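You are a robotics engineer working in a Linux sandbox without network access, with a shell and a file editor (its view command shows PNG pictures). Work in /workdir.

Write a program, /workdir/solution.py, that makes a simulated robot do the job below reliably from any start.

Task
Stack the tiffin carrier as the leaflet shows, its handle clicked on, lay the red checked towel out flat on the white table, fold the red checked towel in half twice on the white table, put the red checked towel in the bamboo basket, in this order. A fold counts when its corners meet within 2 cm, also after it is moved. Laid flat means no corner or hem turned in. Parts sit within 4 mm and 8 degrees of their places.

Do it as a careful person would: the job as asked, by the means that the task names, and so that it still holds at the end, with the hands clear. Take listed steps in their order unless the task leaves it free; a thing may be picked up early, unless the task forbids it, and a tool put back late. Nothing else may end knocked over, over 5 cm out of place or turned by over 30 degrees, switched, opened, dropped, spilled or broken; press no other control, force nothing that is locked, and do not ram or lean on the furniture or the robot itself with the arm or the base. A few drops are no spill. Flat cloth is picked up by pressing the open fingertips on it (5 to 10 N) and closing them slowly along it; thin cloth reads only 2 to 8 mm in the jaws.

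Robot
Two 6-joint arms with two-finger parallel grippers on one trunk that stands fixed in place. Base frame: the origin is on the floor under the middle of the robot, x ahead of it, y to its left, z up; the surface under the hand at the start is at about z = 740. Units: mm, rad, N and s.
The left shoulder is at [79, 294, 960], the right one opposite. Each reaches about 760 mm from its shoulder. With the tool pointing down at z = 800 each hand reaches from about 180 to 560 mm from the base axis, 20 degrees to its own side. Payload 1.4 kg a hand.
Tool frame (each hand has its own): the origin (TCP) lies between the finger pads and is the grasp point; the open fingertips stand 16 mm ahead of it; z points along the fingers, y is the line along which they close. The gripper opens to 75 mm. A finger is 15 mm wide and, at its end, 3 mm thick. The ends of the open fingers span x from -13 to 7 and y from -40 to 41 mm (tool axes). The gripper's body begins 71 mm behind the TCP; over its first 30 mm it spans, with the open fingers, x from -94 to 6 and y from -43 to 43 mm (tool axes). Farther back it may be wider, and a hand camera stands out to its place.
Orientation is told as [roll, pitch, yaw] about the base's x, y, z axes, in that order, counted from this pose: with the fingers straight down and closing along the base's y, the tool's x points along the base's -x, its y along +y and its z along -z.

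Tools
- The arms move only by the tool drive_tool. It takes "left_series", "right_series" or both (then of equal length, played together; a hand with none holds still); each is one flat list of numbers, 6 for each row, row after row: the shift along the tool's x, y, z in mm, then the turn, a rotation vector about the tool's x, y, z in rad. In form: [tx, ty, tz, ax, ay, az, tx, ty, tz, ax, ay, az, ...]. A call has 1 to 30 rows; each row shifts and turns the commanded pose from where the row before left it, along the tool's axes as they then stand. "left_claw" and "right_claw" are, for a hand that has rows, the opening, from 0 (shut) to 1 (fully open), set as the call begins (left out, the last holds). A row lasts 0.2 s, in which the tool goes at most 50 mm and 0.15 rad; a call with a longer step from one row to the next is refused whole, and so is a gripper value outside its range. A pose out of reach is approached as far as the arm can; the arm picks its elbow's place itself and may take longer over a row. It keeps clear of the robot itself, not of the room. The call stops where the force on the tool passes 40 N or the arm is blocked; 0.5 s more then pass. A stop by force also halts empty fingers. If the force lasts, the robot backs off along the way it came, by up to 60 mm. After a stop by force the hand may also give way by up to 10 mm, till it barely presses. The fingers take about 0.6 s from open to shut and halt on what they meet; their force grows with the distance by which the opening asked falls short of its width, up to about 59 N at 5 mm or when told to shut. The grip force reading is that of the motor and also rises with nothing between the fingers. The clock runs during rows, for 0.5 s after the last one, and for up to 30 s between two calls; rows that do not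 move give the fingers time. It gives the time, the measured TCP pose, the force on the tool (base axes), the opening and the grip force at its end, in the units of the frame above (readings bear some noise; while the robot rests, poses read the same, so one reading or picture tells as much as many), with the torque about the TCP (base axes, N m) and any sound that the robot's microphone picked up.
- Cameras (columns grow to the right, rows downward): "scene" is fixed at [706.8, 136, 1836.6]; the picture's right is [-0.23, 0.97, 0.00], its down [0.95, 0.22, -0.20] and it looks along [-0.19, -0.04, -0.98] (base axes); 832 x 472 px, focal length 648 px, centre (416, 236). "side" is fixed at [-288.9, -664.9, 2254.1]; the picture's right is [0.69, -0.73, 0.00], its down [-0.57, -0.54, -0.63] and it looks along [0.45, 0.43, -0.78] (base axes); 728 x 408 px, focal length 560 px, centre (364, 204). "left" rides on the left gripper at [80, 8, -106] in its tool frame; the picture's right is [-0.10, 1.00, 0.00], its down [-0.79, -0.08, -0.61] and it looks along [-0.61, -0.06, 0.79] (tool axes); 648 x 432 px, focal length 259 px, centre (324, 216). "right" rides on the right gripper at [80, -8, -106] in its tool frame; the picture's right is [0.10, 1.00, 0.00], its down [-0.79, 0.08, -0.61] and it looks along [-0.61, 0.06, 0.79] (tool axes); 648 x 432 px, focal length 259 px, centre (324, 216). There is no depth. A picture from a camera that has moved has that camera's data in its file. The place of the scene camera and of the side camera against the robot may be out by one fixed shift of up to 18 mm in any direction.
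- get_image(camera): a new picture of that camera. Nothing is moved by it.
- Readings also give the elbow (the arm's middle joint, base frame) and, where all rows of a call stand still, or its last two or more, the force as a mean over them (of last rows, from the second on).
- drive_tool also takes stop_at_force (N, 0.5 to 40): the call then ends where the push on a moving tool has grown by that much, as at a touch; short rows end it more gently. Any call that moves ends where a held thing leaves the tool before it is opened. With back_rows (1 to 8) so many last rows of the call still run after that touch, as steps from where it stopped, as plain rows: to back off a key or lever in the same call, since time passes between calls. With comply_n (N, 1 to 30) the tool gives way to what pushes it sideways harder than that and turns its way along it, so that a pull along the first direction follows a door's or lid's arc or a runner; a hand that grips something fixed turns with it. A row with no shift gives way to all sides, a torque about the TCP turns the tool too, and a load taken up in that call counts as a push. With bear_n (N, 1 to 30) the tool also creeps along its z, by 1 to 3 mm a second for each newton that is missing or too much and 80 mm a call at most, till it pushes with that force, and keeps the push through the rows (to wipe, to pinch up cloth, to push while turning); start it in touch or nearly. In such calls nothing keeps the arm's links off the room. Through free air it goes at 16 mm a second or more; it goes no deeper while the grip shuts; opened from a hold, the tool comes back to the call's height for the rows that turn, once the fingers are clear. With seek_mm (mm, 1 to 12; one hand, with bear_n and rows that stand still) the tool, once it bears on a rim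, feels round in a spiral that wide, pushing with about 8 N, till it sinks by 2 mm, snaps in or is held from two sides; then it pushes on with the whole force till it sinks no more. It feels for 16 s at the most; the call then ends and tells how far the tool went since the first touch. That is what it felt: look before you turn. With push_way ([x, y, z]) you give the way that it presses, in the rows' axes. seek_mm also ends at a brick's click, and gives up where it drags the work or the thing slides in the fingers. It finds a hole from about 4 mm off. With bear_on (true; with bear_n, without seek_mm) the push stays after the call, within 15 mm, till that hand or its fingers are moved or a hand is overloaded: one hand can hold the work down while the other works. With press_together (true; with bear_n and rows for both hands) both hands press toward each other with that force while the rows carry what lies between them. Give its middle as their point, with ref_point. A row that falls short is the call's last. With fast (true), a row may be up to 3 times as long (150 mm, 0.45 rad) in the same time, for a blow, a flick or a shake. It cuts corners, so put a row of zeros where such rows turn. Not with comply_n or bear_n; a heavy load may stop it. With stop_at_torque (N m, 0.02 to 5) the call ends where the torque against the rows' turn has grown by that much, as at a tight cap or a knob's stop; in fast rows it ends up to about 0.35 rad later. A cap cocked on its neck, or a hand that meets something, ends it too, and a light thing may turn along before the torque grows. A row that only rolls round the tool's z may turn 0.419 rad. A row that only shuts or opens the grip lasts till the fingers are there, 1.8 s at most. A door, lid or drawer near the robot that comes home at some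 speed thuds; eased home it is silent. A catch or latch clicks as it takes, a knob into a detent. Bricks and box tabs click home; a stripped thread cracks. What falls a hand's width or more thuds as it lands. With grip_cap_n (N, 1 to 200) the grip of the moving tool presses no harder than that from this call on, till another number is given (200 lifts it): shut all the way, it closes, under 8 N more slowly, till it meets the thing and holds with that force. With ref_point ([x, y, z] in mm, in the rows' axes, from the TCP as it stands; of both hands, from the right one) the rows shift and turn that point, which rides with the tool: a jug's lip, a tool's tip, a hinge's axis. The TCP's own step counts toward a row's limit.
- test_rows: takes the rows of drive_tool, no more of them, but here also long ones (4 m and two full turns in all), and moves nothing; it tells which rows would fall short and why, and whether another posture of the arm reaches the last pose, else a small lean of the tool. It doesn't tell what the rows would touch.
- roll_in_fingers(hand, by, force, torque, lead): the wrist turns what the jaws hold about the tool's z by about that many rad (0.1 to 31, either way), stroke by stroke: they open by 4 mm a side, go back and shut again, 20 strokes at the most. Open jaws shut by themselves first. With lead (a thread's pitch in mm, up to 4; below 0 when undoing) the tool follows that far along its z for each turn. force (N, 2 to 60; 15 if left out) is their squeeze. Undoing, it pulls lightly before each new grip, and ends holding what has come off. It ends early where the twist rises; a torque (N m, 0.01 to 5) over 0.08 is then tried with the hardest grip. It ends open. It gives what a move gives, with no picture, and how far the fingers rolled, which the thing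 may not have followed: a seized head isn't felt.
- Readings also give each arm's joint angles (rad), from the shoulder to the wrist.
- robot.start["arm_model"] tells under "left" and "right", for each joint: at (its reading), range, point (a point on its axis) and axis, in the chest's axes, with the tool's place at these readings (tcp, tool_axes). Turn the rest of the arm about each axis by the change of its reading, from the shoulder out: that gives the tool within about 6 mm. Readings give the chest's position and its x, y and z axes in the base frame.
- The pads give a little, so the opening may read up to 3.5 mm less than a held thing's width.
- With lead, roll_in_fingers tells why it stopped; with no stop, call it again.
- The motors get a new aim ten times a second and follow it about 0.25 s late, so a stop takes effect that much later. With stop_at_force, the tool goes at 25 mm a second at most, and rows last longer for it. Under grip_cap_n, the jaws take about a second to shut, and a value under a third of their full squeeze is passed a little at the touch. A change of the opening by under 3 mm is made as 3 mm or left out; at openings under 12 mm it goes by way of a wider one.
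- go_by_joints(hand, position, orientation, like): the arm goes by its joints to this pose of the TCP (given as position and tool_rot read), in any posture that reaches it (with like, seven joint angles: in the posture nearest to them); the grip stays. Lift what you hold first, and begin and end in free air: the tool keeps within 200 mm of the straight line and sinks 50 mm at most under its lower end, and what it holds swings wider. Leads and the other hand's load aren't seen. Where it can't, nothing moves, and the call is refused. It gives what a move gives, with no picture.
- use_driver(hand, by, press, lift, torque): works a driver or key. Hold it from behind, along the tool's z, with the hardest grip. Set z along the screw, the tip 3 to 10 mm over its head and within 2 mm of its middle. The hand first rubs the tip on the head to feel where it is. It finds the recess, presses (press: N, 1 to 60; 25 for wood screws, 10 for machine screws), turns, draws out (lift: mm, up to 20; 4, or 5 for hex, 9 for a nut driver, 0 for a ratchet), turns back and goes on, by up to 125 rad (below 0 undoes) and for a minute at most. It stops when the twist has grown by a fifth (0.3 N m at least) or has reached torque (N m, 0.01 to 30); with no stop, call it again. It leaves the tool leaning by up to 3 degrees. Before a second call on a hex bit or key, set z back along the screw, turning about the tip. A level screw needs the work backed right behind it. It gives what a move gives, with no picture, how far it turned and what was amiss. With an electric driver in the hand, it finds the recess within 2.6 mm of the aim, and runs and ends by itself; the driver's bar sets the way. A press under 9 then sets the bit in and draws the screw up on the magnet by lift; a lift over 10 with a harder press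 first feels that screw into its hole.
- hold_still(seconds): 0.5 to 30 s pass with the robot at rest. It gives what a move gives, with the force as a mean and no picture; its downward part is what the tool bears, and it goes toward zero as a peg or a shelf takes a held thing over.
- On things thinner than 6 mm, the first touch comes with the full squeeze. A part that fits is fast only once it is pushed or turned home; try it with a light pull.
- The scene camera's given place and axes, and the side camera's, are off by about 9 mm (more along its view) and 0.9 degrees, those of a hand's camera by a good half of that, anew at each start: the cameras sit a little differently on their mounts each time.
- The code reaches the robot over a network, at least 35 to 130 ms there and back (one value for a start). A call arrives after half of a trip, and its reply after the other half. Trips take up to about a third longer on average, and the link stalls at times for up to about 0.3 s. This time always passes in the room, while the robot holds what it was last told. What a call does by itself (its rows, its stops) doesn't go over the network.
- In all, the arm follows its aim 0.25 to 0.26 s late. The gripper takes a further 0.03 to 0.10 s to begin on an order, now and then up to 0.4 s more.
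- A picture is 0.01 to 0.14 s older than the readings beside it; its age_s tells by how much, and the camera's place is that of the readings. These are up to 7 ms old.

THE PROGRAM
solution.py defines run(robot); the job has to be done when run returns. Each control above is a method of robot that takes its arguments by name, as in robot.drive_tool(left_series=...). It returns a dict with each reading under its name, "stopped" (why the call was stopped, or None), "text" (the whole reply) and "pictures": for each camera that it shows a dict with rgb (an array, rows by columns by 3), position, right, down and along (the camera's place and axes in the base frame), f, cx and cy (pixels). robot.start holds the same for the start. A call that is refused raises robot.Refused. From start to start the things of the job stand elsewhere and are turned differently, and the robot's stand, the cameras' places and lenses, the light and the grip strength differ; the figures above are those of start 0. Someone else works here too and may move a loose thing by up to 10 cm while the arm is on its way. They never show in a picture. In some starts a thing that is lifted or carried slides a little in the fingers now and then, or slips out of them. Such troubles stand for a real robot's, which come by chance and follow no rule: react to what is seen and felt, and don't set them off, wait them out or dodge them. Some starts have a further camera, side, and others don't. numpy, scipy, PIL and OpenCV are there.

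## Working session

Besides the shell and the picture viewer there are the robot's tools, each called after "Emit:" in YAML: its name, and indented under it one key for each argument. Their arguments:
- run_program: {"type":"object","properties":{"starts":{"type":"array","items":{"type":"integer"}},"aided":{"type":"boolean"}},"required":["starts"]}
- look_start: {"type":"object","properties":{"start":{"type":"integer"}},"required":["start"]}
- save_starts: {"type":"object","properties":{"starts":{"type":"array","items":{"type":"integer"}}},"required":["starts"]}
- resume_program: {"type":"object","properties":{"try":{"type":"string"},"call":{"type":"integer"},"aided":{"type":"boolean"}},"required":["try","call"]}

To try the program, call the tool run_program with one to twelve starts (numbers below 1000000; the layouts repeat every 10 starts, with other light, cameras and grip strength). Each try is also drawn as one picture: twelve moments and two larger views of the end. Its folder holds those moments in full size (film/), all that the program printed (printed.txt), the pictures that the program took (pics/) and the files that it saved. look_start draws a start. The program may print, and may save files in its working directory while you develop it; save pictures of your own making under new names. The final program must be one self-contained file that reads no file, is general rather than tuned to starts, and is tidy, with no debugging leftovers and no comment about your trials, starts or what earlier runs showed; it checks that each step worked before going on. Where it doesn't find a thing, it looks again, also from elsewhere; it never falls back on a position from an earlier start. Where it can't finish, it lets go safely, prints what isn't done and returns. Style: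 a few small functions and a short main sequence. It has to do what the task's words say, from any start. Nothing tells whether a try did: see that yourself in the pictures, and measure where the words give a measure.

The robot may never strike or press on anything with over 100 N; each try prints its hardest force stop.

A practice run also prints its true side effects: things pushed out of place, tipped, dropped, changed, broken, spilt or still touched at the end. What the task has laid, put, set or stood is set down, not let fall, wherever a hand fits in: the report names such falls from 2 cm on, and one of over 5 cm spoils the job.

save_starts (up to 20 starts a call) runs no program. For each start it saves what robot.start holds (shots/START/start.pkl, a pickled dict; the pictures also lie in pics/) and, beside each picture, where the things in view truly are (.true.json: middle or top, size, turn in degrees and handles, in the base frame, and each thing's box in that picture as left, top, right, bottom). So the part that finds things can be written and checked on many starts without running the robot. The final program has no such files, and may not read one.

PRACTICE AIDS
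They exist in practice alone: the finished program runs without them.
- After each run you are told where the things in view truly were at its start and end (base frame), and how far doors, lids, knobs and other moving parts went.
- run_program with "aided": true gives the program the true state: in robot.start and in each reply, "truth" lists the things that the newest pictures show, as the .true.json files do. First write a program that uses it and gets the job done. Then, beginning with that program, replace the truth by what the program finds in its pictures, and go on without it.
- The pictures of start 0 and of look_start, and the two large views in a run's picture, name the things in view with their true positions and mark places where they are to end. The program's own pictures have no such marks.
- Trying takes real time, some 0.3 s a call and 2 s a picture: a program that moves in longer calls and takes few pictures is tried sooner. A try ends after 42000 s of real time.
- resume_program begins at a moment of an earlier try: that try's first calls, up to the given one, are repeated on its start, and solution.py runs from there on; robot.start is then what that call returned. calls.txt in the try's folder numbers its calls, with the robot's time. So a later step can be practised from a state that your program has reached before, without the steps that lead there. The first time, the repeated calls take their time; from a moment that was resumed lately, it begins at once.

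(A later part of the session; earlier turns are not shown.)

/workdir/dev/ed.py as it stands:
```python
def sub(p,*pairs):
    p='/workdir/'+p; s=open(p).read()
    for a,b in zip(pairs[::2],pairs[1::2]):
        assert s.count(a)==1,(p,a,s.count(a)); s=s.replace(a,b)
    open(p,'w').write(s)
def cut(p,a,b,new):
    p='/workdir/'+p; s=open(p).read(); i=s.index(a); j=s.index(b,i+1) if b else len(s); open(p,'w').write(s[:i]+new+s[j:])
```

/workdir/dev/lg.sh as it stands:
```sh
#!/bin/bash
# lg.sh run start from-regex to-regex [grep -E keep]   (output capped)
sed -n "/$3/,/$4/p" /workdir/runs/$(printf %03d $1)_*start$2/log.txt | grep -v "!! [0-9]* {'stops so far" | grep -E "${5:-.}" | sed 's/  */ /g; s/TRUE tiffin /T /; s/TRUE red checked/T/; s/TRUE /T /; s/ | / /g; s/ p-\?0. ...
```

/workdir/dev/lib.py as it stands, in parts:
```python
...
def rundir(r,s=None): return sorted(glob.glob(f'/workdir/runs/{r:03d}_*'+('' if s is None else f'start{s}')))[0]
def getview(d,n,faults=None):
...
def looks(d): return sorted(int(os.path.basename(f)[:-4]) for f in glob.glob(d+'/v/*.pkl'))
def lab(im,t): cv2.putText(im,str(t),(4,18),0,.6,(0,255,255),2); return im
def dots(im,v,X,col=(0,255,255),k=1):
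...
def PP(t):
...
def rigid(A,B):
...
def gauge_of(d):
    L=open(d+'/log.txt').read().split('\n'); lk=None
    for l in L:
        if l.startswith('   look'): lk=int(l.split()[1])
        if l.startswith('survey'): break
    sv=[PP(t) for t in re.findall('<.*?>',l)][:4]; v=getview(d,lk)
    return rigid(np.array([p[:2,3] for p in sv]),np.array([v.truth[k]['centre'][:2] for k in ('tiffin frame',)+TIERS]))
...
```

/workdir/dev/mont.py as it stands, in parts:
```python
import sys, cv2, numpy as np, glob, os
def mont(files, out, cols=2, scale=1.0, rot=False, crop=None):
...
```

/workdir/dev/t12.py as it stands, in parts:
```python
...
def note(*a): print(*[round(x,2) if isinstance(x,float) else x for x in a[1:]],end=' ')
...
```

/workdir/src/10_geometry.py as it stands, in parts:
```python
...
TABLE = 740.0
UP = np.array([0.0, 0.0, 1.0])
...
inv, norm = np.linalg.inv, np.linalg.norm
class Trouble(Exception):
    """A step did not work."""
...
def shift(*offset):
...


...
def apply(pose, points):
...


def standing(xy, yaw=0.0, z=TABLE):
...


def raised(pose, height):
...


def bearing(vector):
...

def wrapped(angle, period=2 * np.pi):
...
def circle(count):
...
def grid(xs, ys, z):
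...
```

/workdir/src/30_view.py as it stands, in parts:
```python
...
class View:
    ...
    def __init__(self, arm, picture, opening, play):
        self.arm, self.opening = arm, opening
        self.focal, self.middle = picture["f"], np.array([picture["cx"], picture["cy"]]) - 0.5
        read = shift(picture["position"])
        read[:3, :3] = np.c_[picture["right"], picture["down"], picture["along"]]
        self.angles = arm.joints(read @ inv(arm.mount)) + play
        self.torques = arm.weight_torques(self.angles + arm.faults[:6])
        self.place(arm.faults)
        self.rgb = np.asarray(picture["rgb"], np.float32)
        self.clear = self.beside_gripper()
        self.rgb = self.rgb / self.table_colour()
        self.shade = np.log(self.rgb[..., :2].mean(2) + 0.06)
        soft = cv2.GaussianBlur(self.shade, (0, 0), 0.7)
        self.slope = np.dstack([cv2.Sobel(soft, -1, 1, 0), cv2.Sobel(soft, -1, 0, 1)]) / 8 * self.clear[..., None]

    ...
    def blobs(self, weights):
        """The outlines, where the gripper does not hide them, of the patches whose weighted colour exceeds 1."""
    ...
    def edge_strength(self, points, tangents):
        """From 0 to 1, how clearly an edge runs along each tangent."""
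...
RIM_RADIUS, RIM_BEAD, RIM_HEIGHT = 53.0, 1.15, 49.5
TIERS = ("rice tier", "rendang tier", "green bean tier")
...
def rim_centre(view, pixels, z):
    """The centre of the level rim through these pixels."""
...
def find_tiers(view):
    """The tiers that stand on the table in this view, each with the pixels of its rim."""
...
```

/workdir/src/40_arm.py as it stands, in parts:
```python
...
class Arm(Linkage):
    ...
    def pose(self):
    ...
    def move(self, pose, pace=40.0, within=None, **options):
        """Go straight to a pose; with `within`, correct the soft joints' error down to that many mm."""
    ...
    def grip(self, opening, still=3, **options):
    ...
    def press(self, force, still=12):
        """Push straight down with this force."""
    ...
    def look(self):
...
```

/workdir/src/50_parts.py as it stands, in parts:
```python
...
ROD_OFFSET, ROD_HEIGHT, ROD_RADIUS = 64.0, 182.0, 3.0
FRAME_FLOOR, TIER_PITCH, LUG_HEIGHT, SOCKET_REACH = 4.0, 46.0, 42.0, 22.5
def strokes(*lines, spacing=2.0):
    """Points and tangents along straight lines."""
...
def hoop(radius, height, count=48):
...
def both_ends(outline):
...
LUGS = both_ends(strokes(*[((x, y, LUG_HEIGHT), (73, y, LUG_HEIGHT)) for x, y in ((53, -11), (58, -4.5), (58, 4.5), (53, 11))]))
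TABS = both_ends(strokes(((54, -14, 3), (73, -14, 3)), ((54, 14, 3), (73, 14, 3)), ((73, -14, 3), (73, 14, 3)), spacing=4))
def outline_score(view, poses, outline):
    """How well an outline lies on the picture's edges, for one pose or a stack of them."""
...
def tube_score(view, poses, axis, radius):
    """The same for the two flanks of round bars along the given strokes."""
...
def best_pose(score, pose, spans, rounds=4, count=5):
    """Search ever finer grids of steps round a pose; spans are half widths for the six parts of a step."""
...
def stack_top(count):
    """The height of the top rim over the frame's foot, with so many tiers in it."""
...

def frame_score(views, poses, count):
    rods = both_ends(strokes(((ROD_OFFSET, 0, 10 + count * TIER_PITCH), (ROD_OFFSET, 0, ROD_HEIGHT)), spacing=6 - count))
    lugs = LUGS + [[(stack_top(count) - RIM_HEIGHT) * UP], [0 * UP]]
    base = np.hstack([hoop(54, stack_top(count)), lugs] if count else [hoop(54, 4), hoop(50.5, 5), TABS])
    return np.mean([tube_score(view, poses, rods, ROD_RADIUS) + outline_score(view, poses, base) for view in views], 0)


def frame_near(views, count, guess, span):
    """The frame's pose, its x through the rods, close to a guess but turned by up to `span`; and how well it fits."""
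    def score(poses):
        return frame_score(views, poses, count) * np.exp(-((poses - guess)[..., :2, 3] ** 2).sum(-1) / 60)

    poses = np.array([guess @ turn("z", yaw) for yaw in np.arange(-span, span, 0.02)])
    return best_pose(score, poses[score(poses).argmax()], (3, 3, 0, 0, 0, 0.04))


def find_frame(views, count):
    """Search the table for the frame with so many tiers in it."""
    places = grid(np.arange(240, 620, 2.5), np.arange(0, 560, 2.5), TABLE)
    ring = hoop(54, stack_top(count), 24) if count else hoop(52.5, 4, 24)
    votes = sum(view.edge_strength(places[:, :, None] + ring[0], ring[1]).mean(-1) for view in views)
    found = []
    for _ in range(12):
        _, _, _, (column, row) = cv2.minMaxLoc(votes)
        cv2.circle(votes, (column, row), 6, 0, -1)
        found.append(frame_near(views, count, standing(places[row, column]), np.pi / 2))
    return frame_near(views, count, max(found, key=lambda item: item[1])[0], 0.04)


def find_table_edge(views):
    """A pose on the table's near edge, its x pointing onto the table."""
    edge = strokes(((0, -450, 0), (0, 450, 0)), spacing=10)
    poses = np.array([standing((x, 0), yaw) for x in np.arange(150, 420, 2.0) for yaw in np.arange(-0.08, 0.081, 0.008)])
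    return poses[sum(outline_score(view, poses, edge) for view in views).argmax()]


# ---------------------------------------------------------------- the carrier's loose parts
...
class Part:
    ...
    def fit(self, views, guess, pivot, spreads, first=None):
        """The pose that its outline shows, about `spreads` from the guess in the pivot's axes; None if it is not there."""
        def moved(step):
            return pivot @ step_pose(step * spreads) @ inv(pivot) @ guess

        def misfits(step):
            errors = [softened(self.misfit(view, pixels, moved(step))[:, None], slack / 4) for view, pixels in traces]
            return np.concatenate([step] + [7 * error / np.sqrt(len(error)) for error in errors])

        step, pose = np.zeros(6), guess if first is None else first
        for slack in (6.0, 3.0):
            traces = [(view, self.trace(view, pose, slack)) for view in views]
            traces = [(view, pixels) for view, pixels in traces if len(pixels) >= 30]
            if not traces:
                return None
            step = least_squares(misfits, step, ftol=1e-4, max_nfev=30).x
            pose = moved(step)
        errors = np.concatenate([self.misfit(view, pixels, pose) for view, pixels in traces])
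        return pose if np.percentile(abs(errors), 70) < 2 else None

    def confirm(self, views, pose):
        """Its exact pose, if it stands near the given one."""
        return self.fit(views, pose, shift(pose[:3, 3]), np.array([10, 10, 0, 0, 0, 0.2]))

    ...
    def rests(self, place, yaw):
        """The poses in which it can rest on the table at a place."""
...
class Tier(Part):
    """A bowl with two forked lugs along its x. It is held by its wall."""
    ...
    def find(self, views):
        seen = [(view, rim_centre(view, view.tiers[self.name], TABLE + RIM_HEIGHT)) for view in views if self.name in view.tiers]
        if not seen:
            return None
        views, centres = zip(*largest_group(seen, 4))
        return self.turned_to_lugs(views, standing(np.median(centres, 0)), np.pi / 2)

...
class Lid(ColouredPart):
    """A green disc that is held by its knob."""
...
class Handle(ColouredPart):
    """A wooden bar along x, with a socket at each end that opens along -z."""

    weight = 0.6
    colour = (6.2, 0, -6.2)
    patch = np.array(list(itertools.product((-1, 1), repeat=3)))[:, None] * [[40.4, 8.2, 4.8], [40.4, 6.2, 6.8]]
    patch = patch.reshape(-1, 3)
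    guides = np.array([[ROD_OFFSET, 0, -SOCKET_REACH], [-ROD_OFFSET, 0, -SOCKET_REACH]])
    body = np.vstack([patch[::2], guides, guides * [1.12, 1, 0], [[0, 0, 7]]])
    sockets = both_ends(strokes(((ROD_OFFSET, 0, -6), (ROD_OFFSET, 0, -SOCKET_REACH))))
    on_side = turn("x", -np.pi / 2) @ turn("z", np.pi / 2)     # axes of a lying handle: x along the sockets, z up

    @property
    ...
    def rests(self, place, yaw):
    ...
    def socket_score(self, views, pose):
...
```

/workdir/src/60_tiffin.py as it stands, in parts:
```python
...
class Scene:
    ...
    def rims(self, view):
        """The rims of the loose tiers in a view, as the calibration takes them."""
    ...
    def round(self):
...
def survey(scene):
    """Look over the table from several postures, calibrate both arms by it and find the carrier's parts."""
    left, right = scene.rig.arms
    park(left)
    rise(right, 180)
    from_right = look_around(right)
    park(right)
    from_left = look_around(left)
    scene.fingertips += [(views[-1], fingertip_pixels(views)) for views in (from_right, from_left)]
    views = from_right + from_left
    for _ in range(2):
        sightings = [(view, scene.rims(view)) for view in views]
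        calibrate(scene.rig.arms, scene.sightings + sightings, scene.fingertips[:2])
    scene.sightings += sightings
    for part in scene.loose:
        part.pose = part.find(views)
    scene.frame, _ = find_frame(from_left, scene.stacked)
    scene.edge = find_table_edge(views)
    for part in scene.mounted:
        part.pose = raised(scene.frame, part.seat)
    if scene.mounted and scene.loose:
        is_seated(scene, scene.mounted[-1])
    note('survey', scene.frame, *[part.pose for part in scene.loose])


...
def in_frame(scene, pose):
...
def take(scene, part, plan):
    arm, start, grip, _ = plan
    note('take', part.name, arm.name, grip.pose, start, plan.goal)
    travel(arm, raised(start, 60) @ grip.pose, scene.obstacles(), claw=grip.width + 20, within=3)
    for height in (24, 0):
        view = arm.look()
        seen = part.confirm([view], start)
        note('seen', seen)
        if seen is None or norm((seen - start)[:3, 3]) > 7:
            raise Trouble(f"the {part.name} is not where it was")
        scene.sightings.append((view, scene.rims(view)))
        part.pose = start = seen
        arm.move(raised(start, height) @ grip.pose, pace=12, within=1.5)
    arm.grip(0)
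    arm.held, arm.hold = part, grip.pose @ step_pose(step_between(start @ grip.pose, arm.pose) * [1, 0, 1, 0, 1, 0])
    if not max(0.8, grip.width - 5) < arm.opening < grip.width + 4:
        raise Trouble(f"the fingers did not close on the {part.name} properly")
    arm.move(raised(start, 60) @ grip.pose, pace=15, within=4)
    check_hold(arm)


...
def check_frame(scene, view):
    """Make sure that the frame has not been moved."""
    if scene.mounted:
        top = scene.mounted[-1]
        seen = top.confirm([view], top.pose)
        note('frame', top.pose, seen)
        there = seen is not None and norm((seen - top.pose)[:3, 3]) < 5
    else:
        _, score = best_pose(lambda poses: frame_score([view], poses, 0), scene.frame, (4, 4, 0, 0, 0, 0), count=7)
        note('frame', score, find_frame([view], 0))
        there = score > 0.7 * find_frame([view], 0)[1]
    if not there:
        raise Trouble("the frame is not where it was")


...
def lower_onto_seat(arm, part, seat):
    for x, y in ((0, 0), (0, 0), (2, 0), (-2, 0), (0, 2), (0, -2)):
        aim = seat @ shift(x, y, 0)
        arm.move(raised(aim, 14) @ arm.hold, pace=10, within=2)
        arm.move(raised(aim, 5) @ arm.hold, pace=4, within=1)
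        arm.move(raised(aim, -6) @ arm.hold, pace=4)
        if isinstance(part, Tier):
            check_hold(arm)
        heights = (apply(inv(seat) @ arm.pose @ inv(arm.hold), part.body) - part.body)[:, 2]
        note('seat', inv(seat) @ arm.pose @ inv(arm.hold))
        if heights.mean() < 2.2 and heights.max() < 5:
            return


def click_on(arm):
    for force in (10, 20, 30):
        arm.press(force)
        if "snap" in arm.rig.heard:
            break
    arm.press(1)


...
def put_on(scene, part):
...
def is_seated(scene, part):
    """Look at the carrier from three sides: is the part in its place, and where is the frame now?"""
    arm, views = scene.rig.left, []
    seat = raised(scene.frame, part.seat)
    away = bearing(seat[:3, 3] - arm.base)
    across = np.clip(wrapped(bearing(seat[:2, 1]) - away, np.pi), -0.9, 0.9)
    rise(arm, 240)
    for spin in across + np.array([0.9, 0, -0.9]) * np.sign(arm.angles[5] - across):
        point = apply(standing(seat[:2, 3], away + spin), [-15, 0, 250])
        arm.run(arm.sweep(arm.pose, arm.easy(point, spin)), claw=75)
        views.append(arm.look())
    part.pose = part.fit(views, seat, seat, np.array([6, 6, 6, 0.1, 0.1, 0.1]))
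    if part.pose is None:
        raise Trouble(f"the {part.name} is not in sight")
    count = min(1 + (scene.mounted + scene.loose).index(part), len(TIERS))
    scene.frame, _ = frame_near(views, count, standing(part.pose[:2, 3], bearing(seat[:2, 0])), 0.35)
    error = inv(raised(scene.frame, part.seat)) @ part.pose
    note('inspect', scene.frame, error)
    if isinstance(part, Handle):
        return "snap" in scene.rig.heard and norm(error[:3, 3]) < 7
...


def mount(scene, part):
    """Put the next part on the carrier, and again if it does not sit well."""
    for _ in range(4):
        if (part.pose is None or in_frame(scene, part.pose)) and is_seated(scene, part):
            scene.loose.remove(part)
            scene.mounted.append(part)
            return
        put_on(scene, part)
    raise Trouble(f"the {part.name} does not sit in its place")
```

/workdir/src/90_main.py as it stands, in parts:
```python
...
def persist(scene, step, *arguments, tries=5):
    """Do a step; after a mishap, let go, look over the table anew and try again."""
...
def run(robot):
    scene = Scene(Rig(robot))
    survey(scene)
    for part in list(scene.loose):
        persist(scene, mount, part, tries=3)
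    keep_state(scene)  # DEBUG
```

```bash
cd /workdir; for s in 13 24; do dev/lg.sh 11 $s 'take handle' real '^(seen|TROUBLE)|look' | grep -B2 'not where' | tr '\n' ' '; echo; done; dev/lg.sh 11 16 . real '^(take|seen|survey)' | cut -c1-140;  dev/lg.sh 11 13 'found again' real '^(inspect|depths)|bear_n=30|tiffin (lid|handle)' | awk '/T lid/{l=$0;next}/T handle/{h=$0;next}{print substr($0,1,70),h,l}' | head -12 | sed 's/T handle//; s/T lid//'; cd dev; python3 - <<'E'
from lib import *
ims=[]; L=Lid('l',0)
for s,n,p in ((25,171,(626.6,16.5)),(25,208,(626,17)),(28,174,(604,-9.6))):
    v=getview(rundir(11,s),n); im=v.raw.copy(); dots(im,v,apply(standing(p),L.patch))
    for b in v.blobs(L.colour): im[b[:,1].astype(int),b[:,0].astype(int)]=(0,0,255)
    ims.append(im[:260,130:520])
mont(ims,'/workdir/my/a.png',3,1.1)
E
```

```text
 look 229 seen None TROUBLE the handle is not where it was 
 look 267 seen None TROUBLE the handle is not where it was --  look 370 seen None TROUBLE the handle is not where it was --  look 410 seen None TROUBLE the handle is not where it was 
survey <496.1 31.8 y84.4> <332.3 13.3 y31.5> <339.1 196.8 y4.9> <475.5 348.8 y2.1> <492.6 33.1 y45.2> <458.6 202.4 749.0 y-85.0 p0.0 r90.0>
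take rice tier left <-13.5 -50.2 53.1 y-9.7 p-8.6 r0.0> <332.3 13.3 y31.5> <313.8 20.8 y-105.0>
seen <338.6 26.7 y31.5>
survey <494.9 30.0 y81.0> <366.2 74.9 y28.3> <339.3 195.3 y4.7> <475.7 347.4 y1.7> <492.6 32.2 y166.3> <458.7 201.7 749.0 y-84.2 p0.0 r90.0>
take rice tier left <-13.5 50.2 53.1 y9.7 p-8.6 r0.0> <366.2 74.9 y28.3> <315.8 20.8 y-104.8>
seen <364.6 75.5 y28.3>
seen <364.7 76.1 y28.3>
depths [3.8,2.2]   ([409,301,935],90,2) 
depths [6.5,4.5]   ([410,300,932],89,4)   ([409,302,895],-157,0)
depths [11.3,11.8]   ([411,300,926],88,3)   ([409,302,895],-157,0)
 . 359 l t431 n12 <431.2 307.9 903.3 y-91.3 p2.0 r4.0> F [-4.8,-1.2,28   ([411,301,913],88,9)   ([409,302,895],-157,0)
inspect <431.7 300.1 y87.2> <0.4 -0.1 -10.9 y0.7 p7.9 r0.3>   ([413,301,911],87,10)   ([409,301,895],-157,0)
depths [13.3,12.6]   ([411,301,924],-92,1)   ([410,300,895],-155,0)
 . 388 l t473 n12 <429.8 291.7 902.4 y87.9 p1.6 r-3.8> F [-3.4,2.7,27.   ([411,300,913],-92,9)   ([410,300,895],-155,0)
inspect <430.7 298.2 y95.7> <1.6 -1.6 -11.5 y-8.4 p8.9 r0.7>   ([413,300,911],-93,11)   ([410,300,895],-155,0)
depths [3.1,3.2]   ([411,300,935],-84,3)   ([411,299,895],-155,0)
depths [4.8,5.8]   ([410,301,932],-84,4)   ([411,299,895],-155,0)
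depths [11.3,10.5]   ([412,301,926],-83,3)   ([411,300,895],-155,0)
 . 438 l t524 n12 <429.7 305.9 902.7 y-83.1 p1.0 r3.7> F [-2.2,-2.9,27   ([412,300,913],-82,9)   ([411,300,895],-155,0)
```

View /workdir/my/a.png

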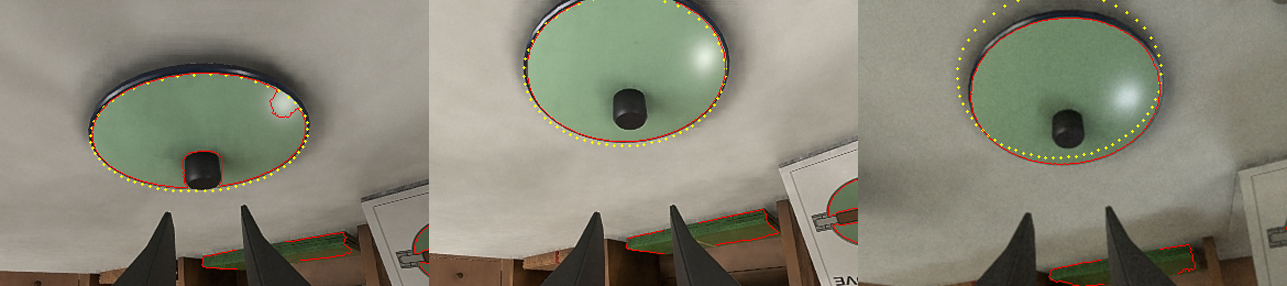

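```bash
cd /workdir/dev; python3 - <<'E'
from ed import *
cut('src/50_parts.py','def frame_score','def find_table_edge','''def frame_score(views, poses, count):
    """How well the rods, and the base or the top tier's lugs, fit the views."""
    rods = both_ends(strokes(((ROD_OFFSET, 0, 10 + count * TIER_PITCH), (ROD_OFFSET, 0, ROD_HEIGHT)), spacing=6 - count))
    lugs = LUGS + [[(stack_top(count) - RIM_HEIGHT) * UP], [0 * UP]]
    base = lugs if count else np.hstack([hoop(54, 4), hoop(50.5, 5), TABS])
    scores = np.mean([(tube_score(view, poses, rods, ROD_RADIUS), outline_score(view, poses, base)) for view in views], 0)
    return np.sqrt(scores[0] * scores[1])


def frame_near(views, count, guess, span, reach=4.5):
    """The frame's pose, its x through the rods, close to a guess but turned by up to `span`; and how well it fits."""
    def score(poses):
        return frame_score(views, poses, count) * np.exp(-((poses - guess)[..., :2, 3] ** 2).sum(-1) / 150)

    offsets = np.arange(-reach, reach + 1, 1.5)
    poses = guess @ np.array([standing((x, y), yaw, 0) for x in offsets for y in offsets for yaw in np.arange(-span, span, 0.02)])
    return best_pose(score, poses[score(poses).argmax()], (2, 2, 0, 0, 0, 0.03))


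def find_frame(views, count, others):
    """Search the table for the frame with so many tiers in it, away from the other parts."""
    places = grid(np.arange(220, 620, 2.5), np.arange(0, 560, 2.5), TABLE)
    ring = hoop(54, stack_top(count), 24) if count else hoop(52.5, 4, 24)
    votes = sum(view.edge_strength(places[:, :, None] + ring[0], ring[1]).mean(-1) for view in views)
    for part in others:
        if part.pose is not None and part.pose[2, 3] < TABLE + 3:
            votes *= norm(places - part.pose[:3, 3], axis=-1) > 90
    found = []
    for _ in range(12):
        _, _, _, (column, row) = cv2.minMaxLoc(votes)
        cv2.circle(votes, (column, row), 6, 0, -1)
        found.append(frame_near(views, count, standing(places[row, column]), np.pi / 2, 0))
    return frame_near(views, count, max(found, key=lambda item: item[1])[0], 0.12)


''')
sub('src/50_parts.py','''    def confirm(self, views, pose):
        """Its exact pose, if it stands near the given one."""
        return self.fit(views, pose, shift(pose[:3, 3]), np.array([10, 10, 0, 0, 0, 0.2]))''','''    def confirm(self, views, pose, height_doubt=0.0):
        """Its exact pose, if it stands near the given one."""
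        return self.fit(views, pose, shift(pose[:3, 3]), np.array([10, 10, height_doubt, 0, 0, 0.2]))''',
"np.percentile(abs(errors), 70) < 2 else","np.percentile(abs(errors), 60) < 2.5 else")
E
cat > t22.py <<'E'
from lib import *
RS=[(10,s) for s in (10,11,12,14,17)]+[(11,s) for s in (20,21,22,13,24,25,16,27,28,29)]
def gauge3(d):
    for l in open(d+'/log.txt'):
        if l.startswith('   look'): lk=int(l.split()[1])
        if l.startswith('survey'): break
    sv=[PP(t) for t in re.findall('<.*?>',l)][1:4]; v=getview(d,lk)
    return rigid(np.array([p[:2,3] for p in sv]),np.array([v.truth[k]['centre'][:2] for k in TIERS]))
def err(G,p,T):
    q=G@p; return np.r_[q[:2,3]-T['tiffin frame']['centre'][:2],np.degrees(wrapped(bearing(q[:2,0])-np.radians(T['tiffin frame']['yaw']),np.pi))].round(1)
if __name__=='__main__':
  E=[]
  for r,s in RS:
    d=rundir(r,s); G=gauge3(d); L=[]; o=[]
    for l in open(d+'/log.txt'):
        if l.startswith('   look'): L.append(int(l.split()[1]))
        if l.startswith('inspect') or l.startswith('survey') and len(L)==12:
            V=[getview(d,n) for n in L[-3:]]; T=V[-1].truth; k=sum(T[n]['centre'][2]>768 for n in TIERS)
            if T['tiffin handle']['centre'][2]>900: break
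            if l[0]=='i':
                a,b=[PP(t) for t in re.findall('<.*?>',l)]; p,sc=frame_near(V,k,standing((a@b)[:2,3],bearing(a[:2,0])),.35)
            else:
                F={'left':getview(d,looks(d)[12]).arm.faults}; V=[getview(d,n,F) for n in L[-7:]]; O=[Tier('',0) for _ in range(4)]
                for x,t in zip(O,re.findall('<.*?>',l)[1:]): x.pose=PP(t)
                p,sc=find_frame(V,0,O)
            e=err(G,p,T); E.append((k+(T['tiffin lid']['centre'][2]>880),*e,sc))
            if norm(e[:2])>2.5 or abs(e[2])>1.3: print(s,L[-1],E[-1][0],e,'%.2f'%sc)
  E=np.array(E)
  for k in range(5): X=E[E[:,0]==k]; print(k,len(X),np.sqrt((X[:,1:4]**2).mean(0)),X[:,4].min().round(2),X[:,4].mean().round(2))
E
python3 t22.py; cat > t23.py <<'E'
from t22 import *
ims=[]
for r,s in RS[5:]:
    d=rundir(r,s); o=[]
    for l in open(d+'/log.txt'):
        if l.startswith('   look'): n=int(l.split()[1])
        if l.startswith('take'): name=l[5:8]; st=PP(re.findall('<.*?>',l)[1]); P={'lid':Lid,'han':Handle}.get(name,Tier)('',0)
        if l.startswith('seen') and name in('lid','han'):
            v=getview(d,n)
            if name=='han' and st[2,3]<755: st=min(P.rests(st[:2,3],bearing(st[:2,0])+np.pi/2)[::2],key=lambda q:-P.socket_score([v],q))
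            q=P.confirm([v],st,4)
            o.append(name[0]+(str((q-st)[:3,3].round().astype(int)).replace(' ',',').replace(',,',',') if q is not None else '%d NONE'%n))
            if q is None or 'None' in l and name=='han':
                im=v.raw.copy(); dots(im,v,apply(st,P.patch))
                for b in v.blobs(P.colour): im[b[:,1].astype(int),b[:,0].astype(int)]=(0,0,255)
                ims.append(lab(im[:260,130:520].copy(),f'{s} {n}'))
            if q is not None: st=q
    print(s,*o[:10])
mont(ims,'/workdir/my/a.png',4,.9)
E
python3 t23.py
```

```text
20 74 1 [-2.6 -0.2 -1. ] 0.31
22 71 1 [-5.2  0.7  3.1] 0.31
28 78 1 [ 2.3  2.  -0.7] 0.32
0 15 [0.69 0.43 0.28] 0.16 0.23
1 14 [1.85 0.93 1.03] 0.22 0.32
2 15 [1.11 0.93 0.41] 0.25 0.38
3 21 [0.9  0.83 0.55] 0.23 0.36
4 20 [1.04 0.77 0.67] 0.23 0.31
20 l[,2,-1,2] l[0,0,0] h[1,1,1] h[6,2,0] h[0,0,0] h[,5,1,-1] h[,1,-1,1] h[,1,-1,-3]
21 l[,3,-3,-1] l[1,1,0] h[-1,-1,0] h[,2,1,-1] h[1,0,4] h[,1,0,-1]
22 l[,1,-1,0] l[0,0,0] h[-1,0,1] h[2,1,1] h[,0,-2,-1] h[,0,-1,-1]
13 l[,0,-1,-3] l[,2,-1,-1] l[0,0,0] h[,0,0,-1] h[,2,1,-2] h[,1,-2,-1] h[2,1,0] h[0,0,3] h[,2,-1,-3] h[0,2,0]
24 l[,1,-2,1] l[1,0,0] l[,1,-1,0] l[0,0,0] h[2,0,0] h[10,7,-2] h[1,1,0] h[,9,4,-2] h[-5,5,9] h[-1,2,1]
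25 l[,2,-2,-2] l[0,0,0] l[,2,-1,-3] l[,2,-2,-2] l[0,0,0]
16
27 l[3,0,0] l[,0,-1,0] h[0,2,0] h[,3,-1,-1] h[,1,-2,2] h[,1,0,-1]
28 l[,9,-2,0] l[10,-1,-1] l[10,-1,-1]
29 l[,1,-2,0] l[0,0,1] h[0,0,0] h[,3,1,-1] h[1,0,2] h[,2,-2,-5]
```

View /workdir/my/a.png

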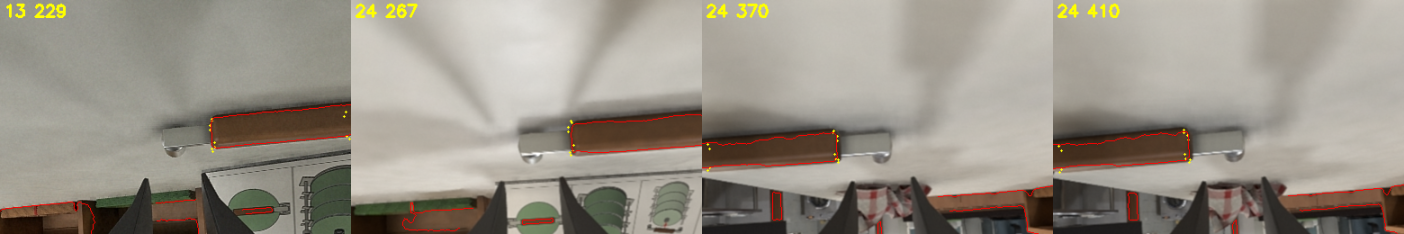

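```bash
cd /workdir/dev; python3 - <<'E'
from ed import *
sub('src/50_parts.py',"** 2).sum(-1) / 150)","** 2).sum(-1) / 40)","reach=4.5","reach=3.0","colour = (6.2, 0, -6.2)","colour = (20, 0, -24)",
'''        seen = [(view, rim_centre(view, view.tiers[self.name], TABLE + RIM_HEIGHT)) for view in views if self.name in view.tiers]
''','''        rims = [(view, view.tiers or find_tiers(view)) for view in views]
        seen = [(view, rim_centre(view, tiers[self.name], TABLE + RIM_HEIGHT)) for view, tiers in rims if self.name in tiers]
''')
sub('src/30_view.py',"self.arm, self.opening = arm, opening","self.arm, self.opening, self.tiers = arm, opening, {}")
cut('src/60_tiffin.py','    for height in (24, 0):','    arm.grip(0)','''    view = arm.look()
    seen = part.confirm([view], start, 0 if isinstance(part, Handle) else 4)
    note('seen', seen)
    if seen is None or norm((seen - start)[:3, 3]) > 14:
        raise Trouble(f"the {part.name} is not where it was")
    scene.sightings.append((view, scene.rims(view)))
    part.pose = start = seen
    arm.move(raised(start, 22) @ grip.pose, pace=15, within=2.5)
    arm.move(start @ grip.pose, pace=10, within=1.5)
''')
sub('src/60_tiffin.py',"find_frame(from_left, scene.stacked)","find_frame(from_left, scene.stacked, scene.loose)",
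'''        note('frame', score, find_frame([view], 0))
        there = score > 0.7 * find_frame([view], 0)[1]''','''        _, best = find_frame([view], 0, scene.loose)
        note('frame', score, best)
        there = score > 0.7 * best''',
'''    scene.frame, _ = frame_near(views, count, standing(part.pose[:2, 3], bearing(seat[:2, 0])), 0.35)
''','''    if isinstance(part, Tier):
        scene.frame, _ = frame_near(views, count, standing(part.pose[:2, 3], bearing(seat[:2, 0])), 0.35)
    else:
        scene.frame, _ = frame_near(views, count, scene.frame, 0.1)
''',
'''    if scene.mounted and scene.loose:
        is_seated(scene, scene.mounted[-1])
''','''    if scene.mounted and scene.loose:
        scene.loose.insert(0, scene.mounted.pop())      # the top part is to be checked again
''',
'''def click_on(arm):
    for force in (10, 20, 30):
        arm.press(force)
        if "snap" in arm.rig.heard:
            break
    arm.press(1)
''','''def click_on(arm, seat):
    for force in (6, 14, 22, 30):
        arm.press(force)
        if "snap" in arm.rig.heard or (arm.pose @ inv(arm.hold) - seat)[2, 3] < -5:
            break
    arm.press(1)
    if "snap" not in arm.rig.heard:
        raise Trouble("the handle has not clicked on")
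''',"        click_on(arm)\n","        click_on(arm, seat)\n",
'''def mount(scene, part):
    """Put the next part on the carrier, and again if it does not sit well."""
    for _ in range(4):
        if (part.pose is None or in_frame(scene, part.pose)) and is_seated(scene, part):
            scene.loose.remove(part)
            scene.mounted.append(part)
            return
        put_on(scene, part)
    raise Trouble(f"the {part.name} does not sit in its place")
''','''def stack_carrier(scene):
    """Put the parts on in their order, each one again if it does not sit well."""
    while scene.loose:
        part = scene.loose[0]
        for _ in range(4):
            if (part.pose is None or in_frame(scene, part.pose)) and is_seated(scene, part):
                break
            put_on(scene, part)
        else:
            raise Trouble(f"the {part.name} does not sit in its place")
        scene.mounted.append(scene.loose.pop(0))
''',"count = min(1 + (scene.mounted + scene.loose).index(part), len(TIERS))","count = scene.stacked + isinstance(part, Tier)")
sub('src/90_main.py','''    for part in list(scene.loose):
        persist(scene, mount, part, tries=3)
''','''    persist(scene, stack_carrier, tries=6)
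''')
E
python3 t22.py; sed -i "s/P.confirm(\[v\],st,4)/P.confirm([v],st,4*(name=='lid'))/" t23.py; python3 t23.py | sed 's/l\[[^]]*\] //g'; cat t12.py | head -12; python3 t12.py | cut -c1-150
```

```text
17 266 4 [ 2.7 -2.2  0.4] 0.25
17 403 4 [ 3.6 -1.5 -0.2] 0.26
20 74 1 [-2.5 -0.2 -0.9] 0.31
20 113 2 [-2.3 -1.7  0.3] 0.39
22 141 3 [-1.3  0.1  1.5] 0.37
28 78 1 [ 2.2  1.8 -0.8] 0.31
0 15 [0.76 0.34 0.29] 0.16 0.23
1 14 [1.29 0.84 0.62] 0.21 0.32
2 15 [1.25 1.   0.38] 0.25 0.38
3 21 [0.94 0.69 0.58] 0.23 0.35
4 20 [1.32 0.84 0.55] 0.21 0.28
20 h[2,1,0] h[4,3,0] h[-1,0,0] h[2,1,0] h[,0,-1,0] h[0,0,0]
21 h[-1,-2,0] h[,0,-1,0] h[1,0,0] h[1,0,0]
22 h[0,0,0] h[3,2,0] h[,0,-1,0] h[0,0,0]
13 h[-2,-1,0] h[-4,-2,0] h[-2,-2,0] h[2,1,0] h[0,0,0] h[,1,-1,0] h[0,3,0]
24 h[2,0,0] h[2,2,0] h[0,0,0] h[2,2,0] h[,1,-1,0] h[0,0,0]
25 l[0,0,0]
16
27 h[0,2,0] h[,0,-1,0] h[,0,-1,0] h[1,0,0]
28 l[10,-1,-1]
29 h[0,0,0] h[-1,0,0] h[1,1,0] h[,1,-1,0]
from lib import *
def note(*a): print(*[round(x,2) if isinstance(x,float) else x for x in a[1:]],end=' ')
for r,s in SETS:
    V,G,T=surveyed(r,s); t=time.time()
    print(s,end=' ')
    p=Lid('lid',0).find(V); print('lid',None if p is None else (G@p)[:2,3]-T['tiffin lid']['centre'][:2],sum(len(list(Lid('l',0).candidates(v))) for v in V),end=' ')
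    p=Handle('h',0).find(V); print('handle',None if p is None else (apply(G@p,[0,0,-7.5])-T['tiffin handle']['centre'],np.degrees(bearing((G@p)[:2,0])).round(1)-T['tiffin handle']['yaw']),sum(len(list(Handle('l',0).candidates(v))) for v in V),end=' ')
    e=G@find_table_edge(V); print('edge',e[0,3].round(1),np.degrees(bearing(e[:2,0])).round(1),round(time.time()-t,1))
0 lid [-0.5   0.91] 8 handle (array([ 0.45, -0.75,  0.  ]), np.float64(0.0)) 8 edge 319.2 -0.1 2.3
1 lid [-1.09  0.82] 9 handle (array([-1.03, -0.03,  0.  ]), np.float64(0.4000000000000057)) 5 edge 319.9 0.3 2.1
2 lid [-0.42  0.52] 8 handle (array([-0.12, -0.7 ,  0.  ]), np.float64(-0.09999999999999432)) 10 edge 319.9 0.0 2.2
3 lid [-1.64  1.2 ] 10 handle (array([-0.24,  0.71,  0.  ]), np.float64(0.0)) 7 edge 321.2 -0.0 2.7
4 lid [0.52 1.27] 7 handle (array([0.97, 0.69, 0.  ]), np.float64(0.7000000000000028)) 7 edge 271.8 0.3 2.7
5 lid [ 0.68 -0.  ] 1 handle (array([0.12, 0.07, 0.  ]), np.float64(0.5999999999999943)) 4 edge 320.0 -0.4 2.5
6 lid [-0.02 -0.86] 7 handle (array([0.87, 0.44, 0.  ]), np.float64(-0.09999999999999432)) 7 edge 222.2 -0.1 3.1
7 lid [-0.8  -0.38] 8 handle (array([ 0.65, -1.43,  0.  ]), np.float64(-0.5)) 7 edge 320.5 0.0 2.3
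8 lid [-0.75 -1.85] 4 handle (array([ 0.95, -0.36,  0.  ]), np.float64(-0.7000000000000028)) 4 edge 319.8 -0.2 1.7
9 lid [-0.35  0.48] 7 handle (array([0.26, 0.2 , 0.  ]), np.float64(-0.09999999999999432)) 9 edge 321.6 -0.1 2.5
```

```bash
cd /workdir/dev; python3 - <<'E'
from ed import *
sub('src/60_tiffin.py',"    if scene.mounted and scene.loose:","    if scene.mounted and scene.loose and scene.loose[0].pose is not None:")
E
cat e3.py; ls ../runs; python3 - <<'E'
from lib import *
ims=[]
for s in (20,21,22,24,27,29):
    d=rundir(11,s); v=getview(d,looks(d)[0]); ims.append(v.raw[:300,60:600])
mont(ims,'/workdir/my/a.png',3,.85)
E
```

```text
def run(robot):
    t0=time.time()
    b = Bot(robot); T = {t['name']: t for t in robot.start['truth']}
    def tw(cam='side'):
        b.shot(cam); t=b.truth.get('red checked towel'); say('   towel',t and (t['own_corners'],t['lies_open'],t['top_z']), round(time.time()-t0))
    c=np.array(T['red checked towel']['own_corners'][2]); m=np.array(T['red checked towel']['centre'])
    d=m-c; d[2]=0; d/=np.linalg.norm(d); p=c+d*22
    R=rpy(0,0,np.arctan2(d[1],d[0]))
    b.move('right',[p[0],p[1],860],R); tw('right')
    b.move('right',[p[0],p[1],785],R,claw=.5); tw('right')
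    b.move('right',[p[0],p[1],735],R,stop_at_force=6,step=5); tw('right')
    b.grip('right',.5,4,bear_n=6)
    b.grip('right',0,6,bear_n=6); tw('right')
    b.move('right',[p[0],p[1],860],R); tw('right')
    b.move('right',[450,-280,1000],easy('right',[450,-280,1000])); tw('right')
    b.move('right',[480,-280,1230],easy('right',[480,-280,1230],0,.8)); tw('right'); tw('scene'); tw()
    b.move('left',[330,150,1050],easy('left',[330,150,1050],0,.3))
    b.move('left',[420,0,1000],lean('left',[420,0,1000],.5,-.5,-.6)); tw('left')
    b.move('right',[650,-300,1150],easy('right',[650,-300,1150],0,.8)); 
    b.move('right',[550,-300,900],easy('right',[550,-300,900],0,.3)); 
    b.move('right',[340,-300,775],easy('right',[340,-300,775])); 
    b.grip('right',1)
    b.move('right',[340,-300,900])
    b.move('right',[480,-300,1000],easy('right',[480,-300,1000])); tw('right'); tw('scene')
    b.save(); print('real',time.time()-t0)
002_start0
003_start0
003_start4
003_start5
004_start2
005_start0
005_start4
006_start0
006_start4
007_start0
007_start4
008_start1
008_start2
008_start3
008_start5
008_start6
008_start7
008_start8
008_start9
009_start5
009_start7
009_start9
010_start10
010_start11
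010_start12
010_start13
010_start14
010_start17
011_start13
011_start16
011_start20
011_start21
011_start22
011_start24
011_start25
011_start27
011_start28
011_start29
```

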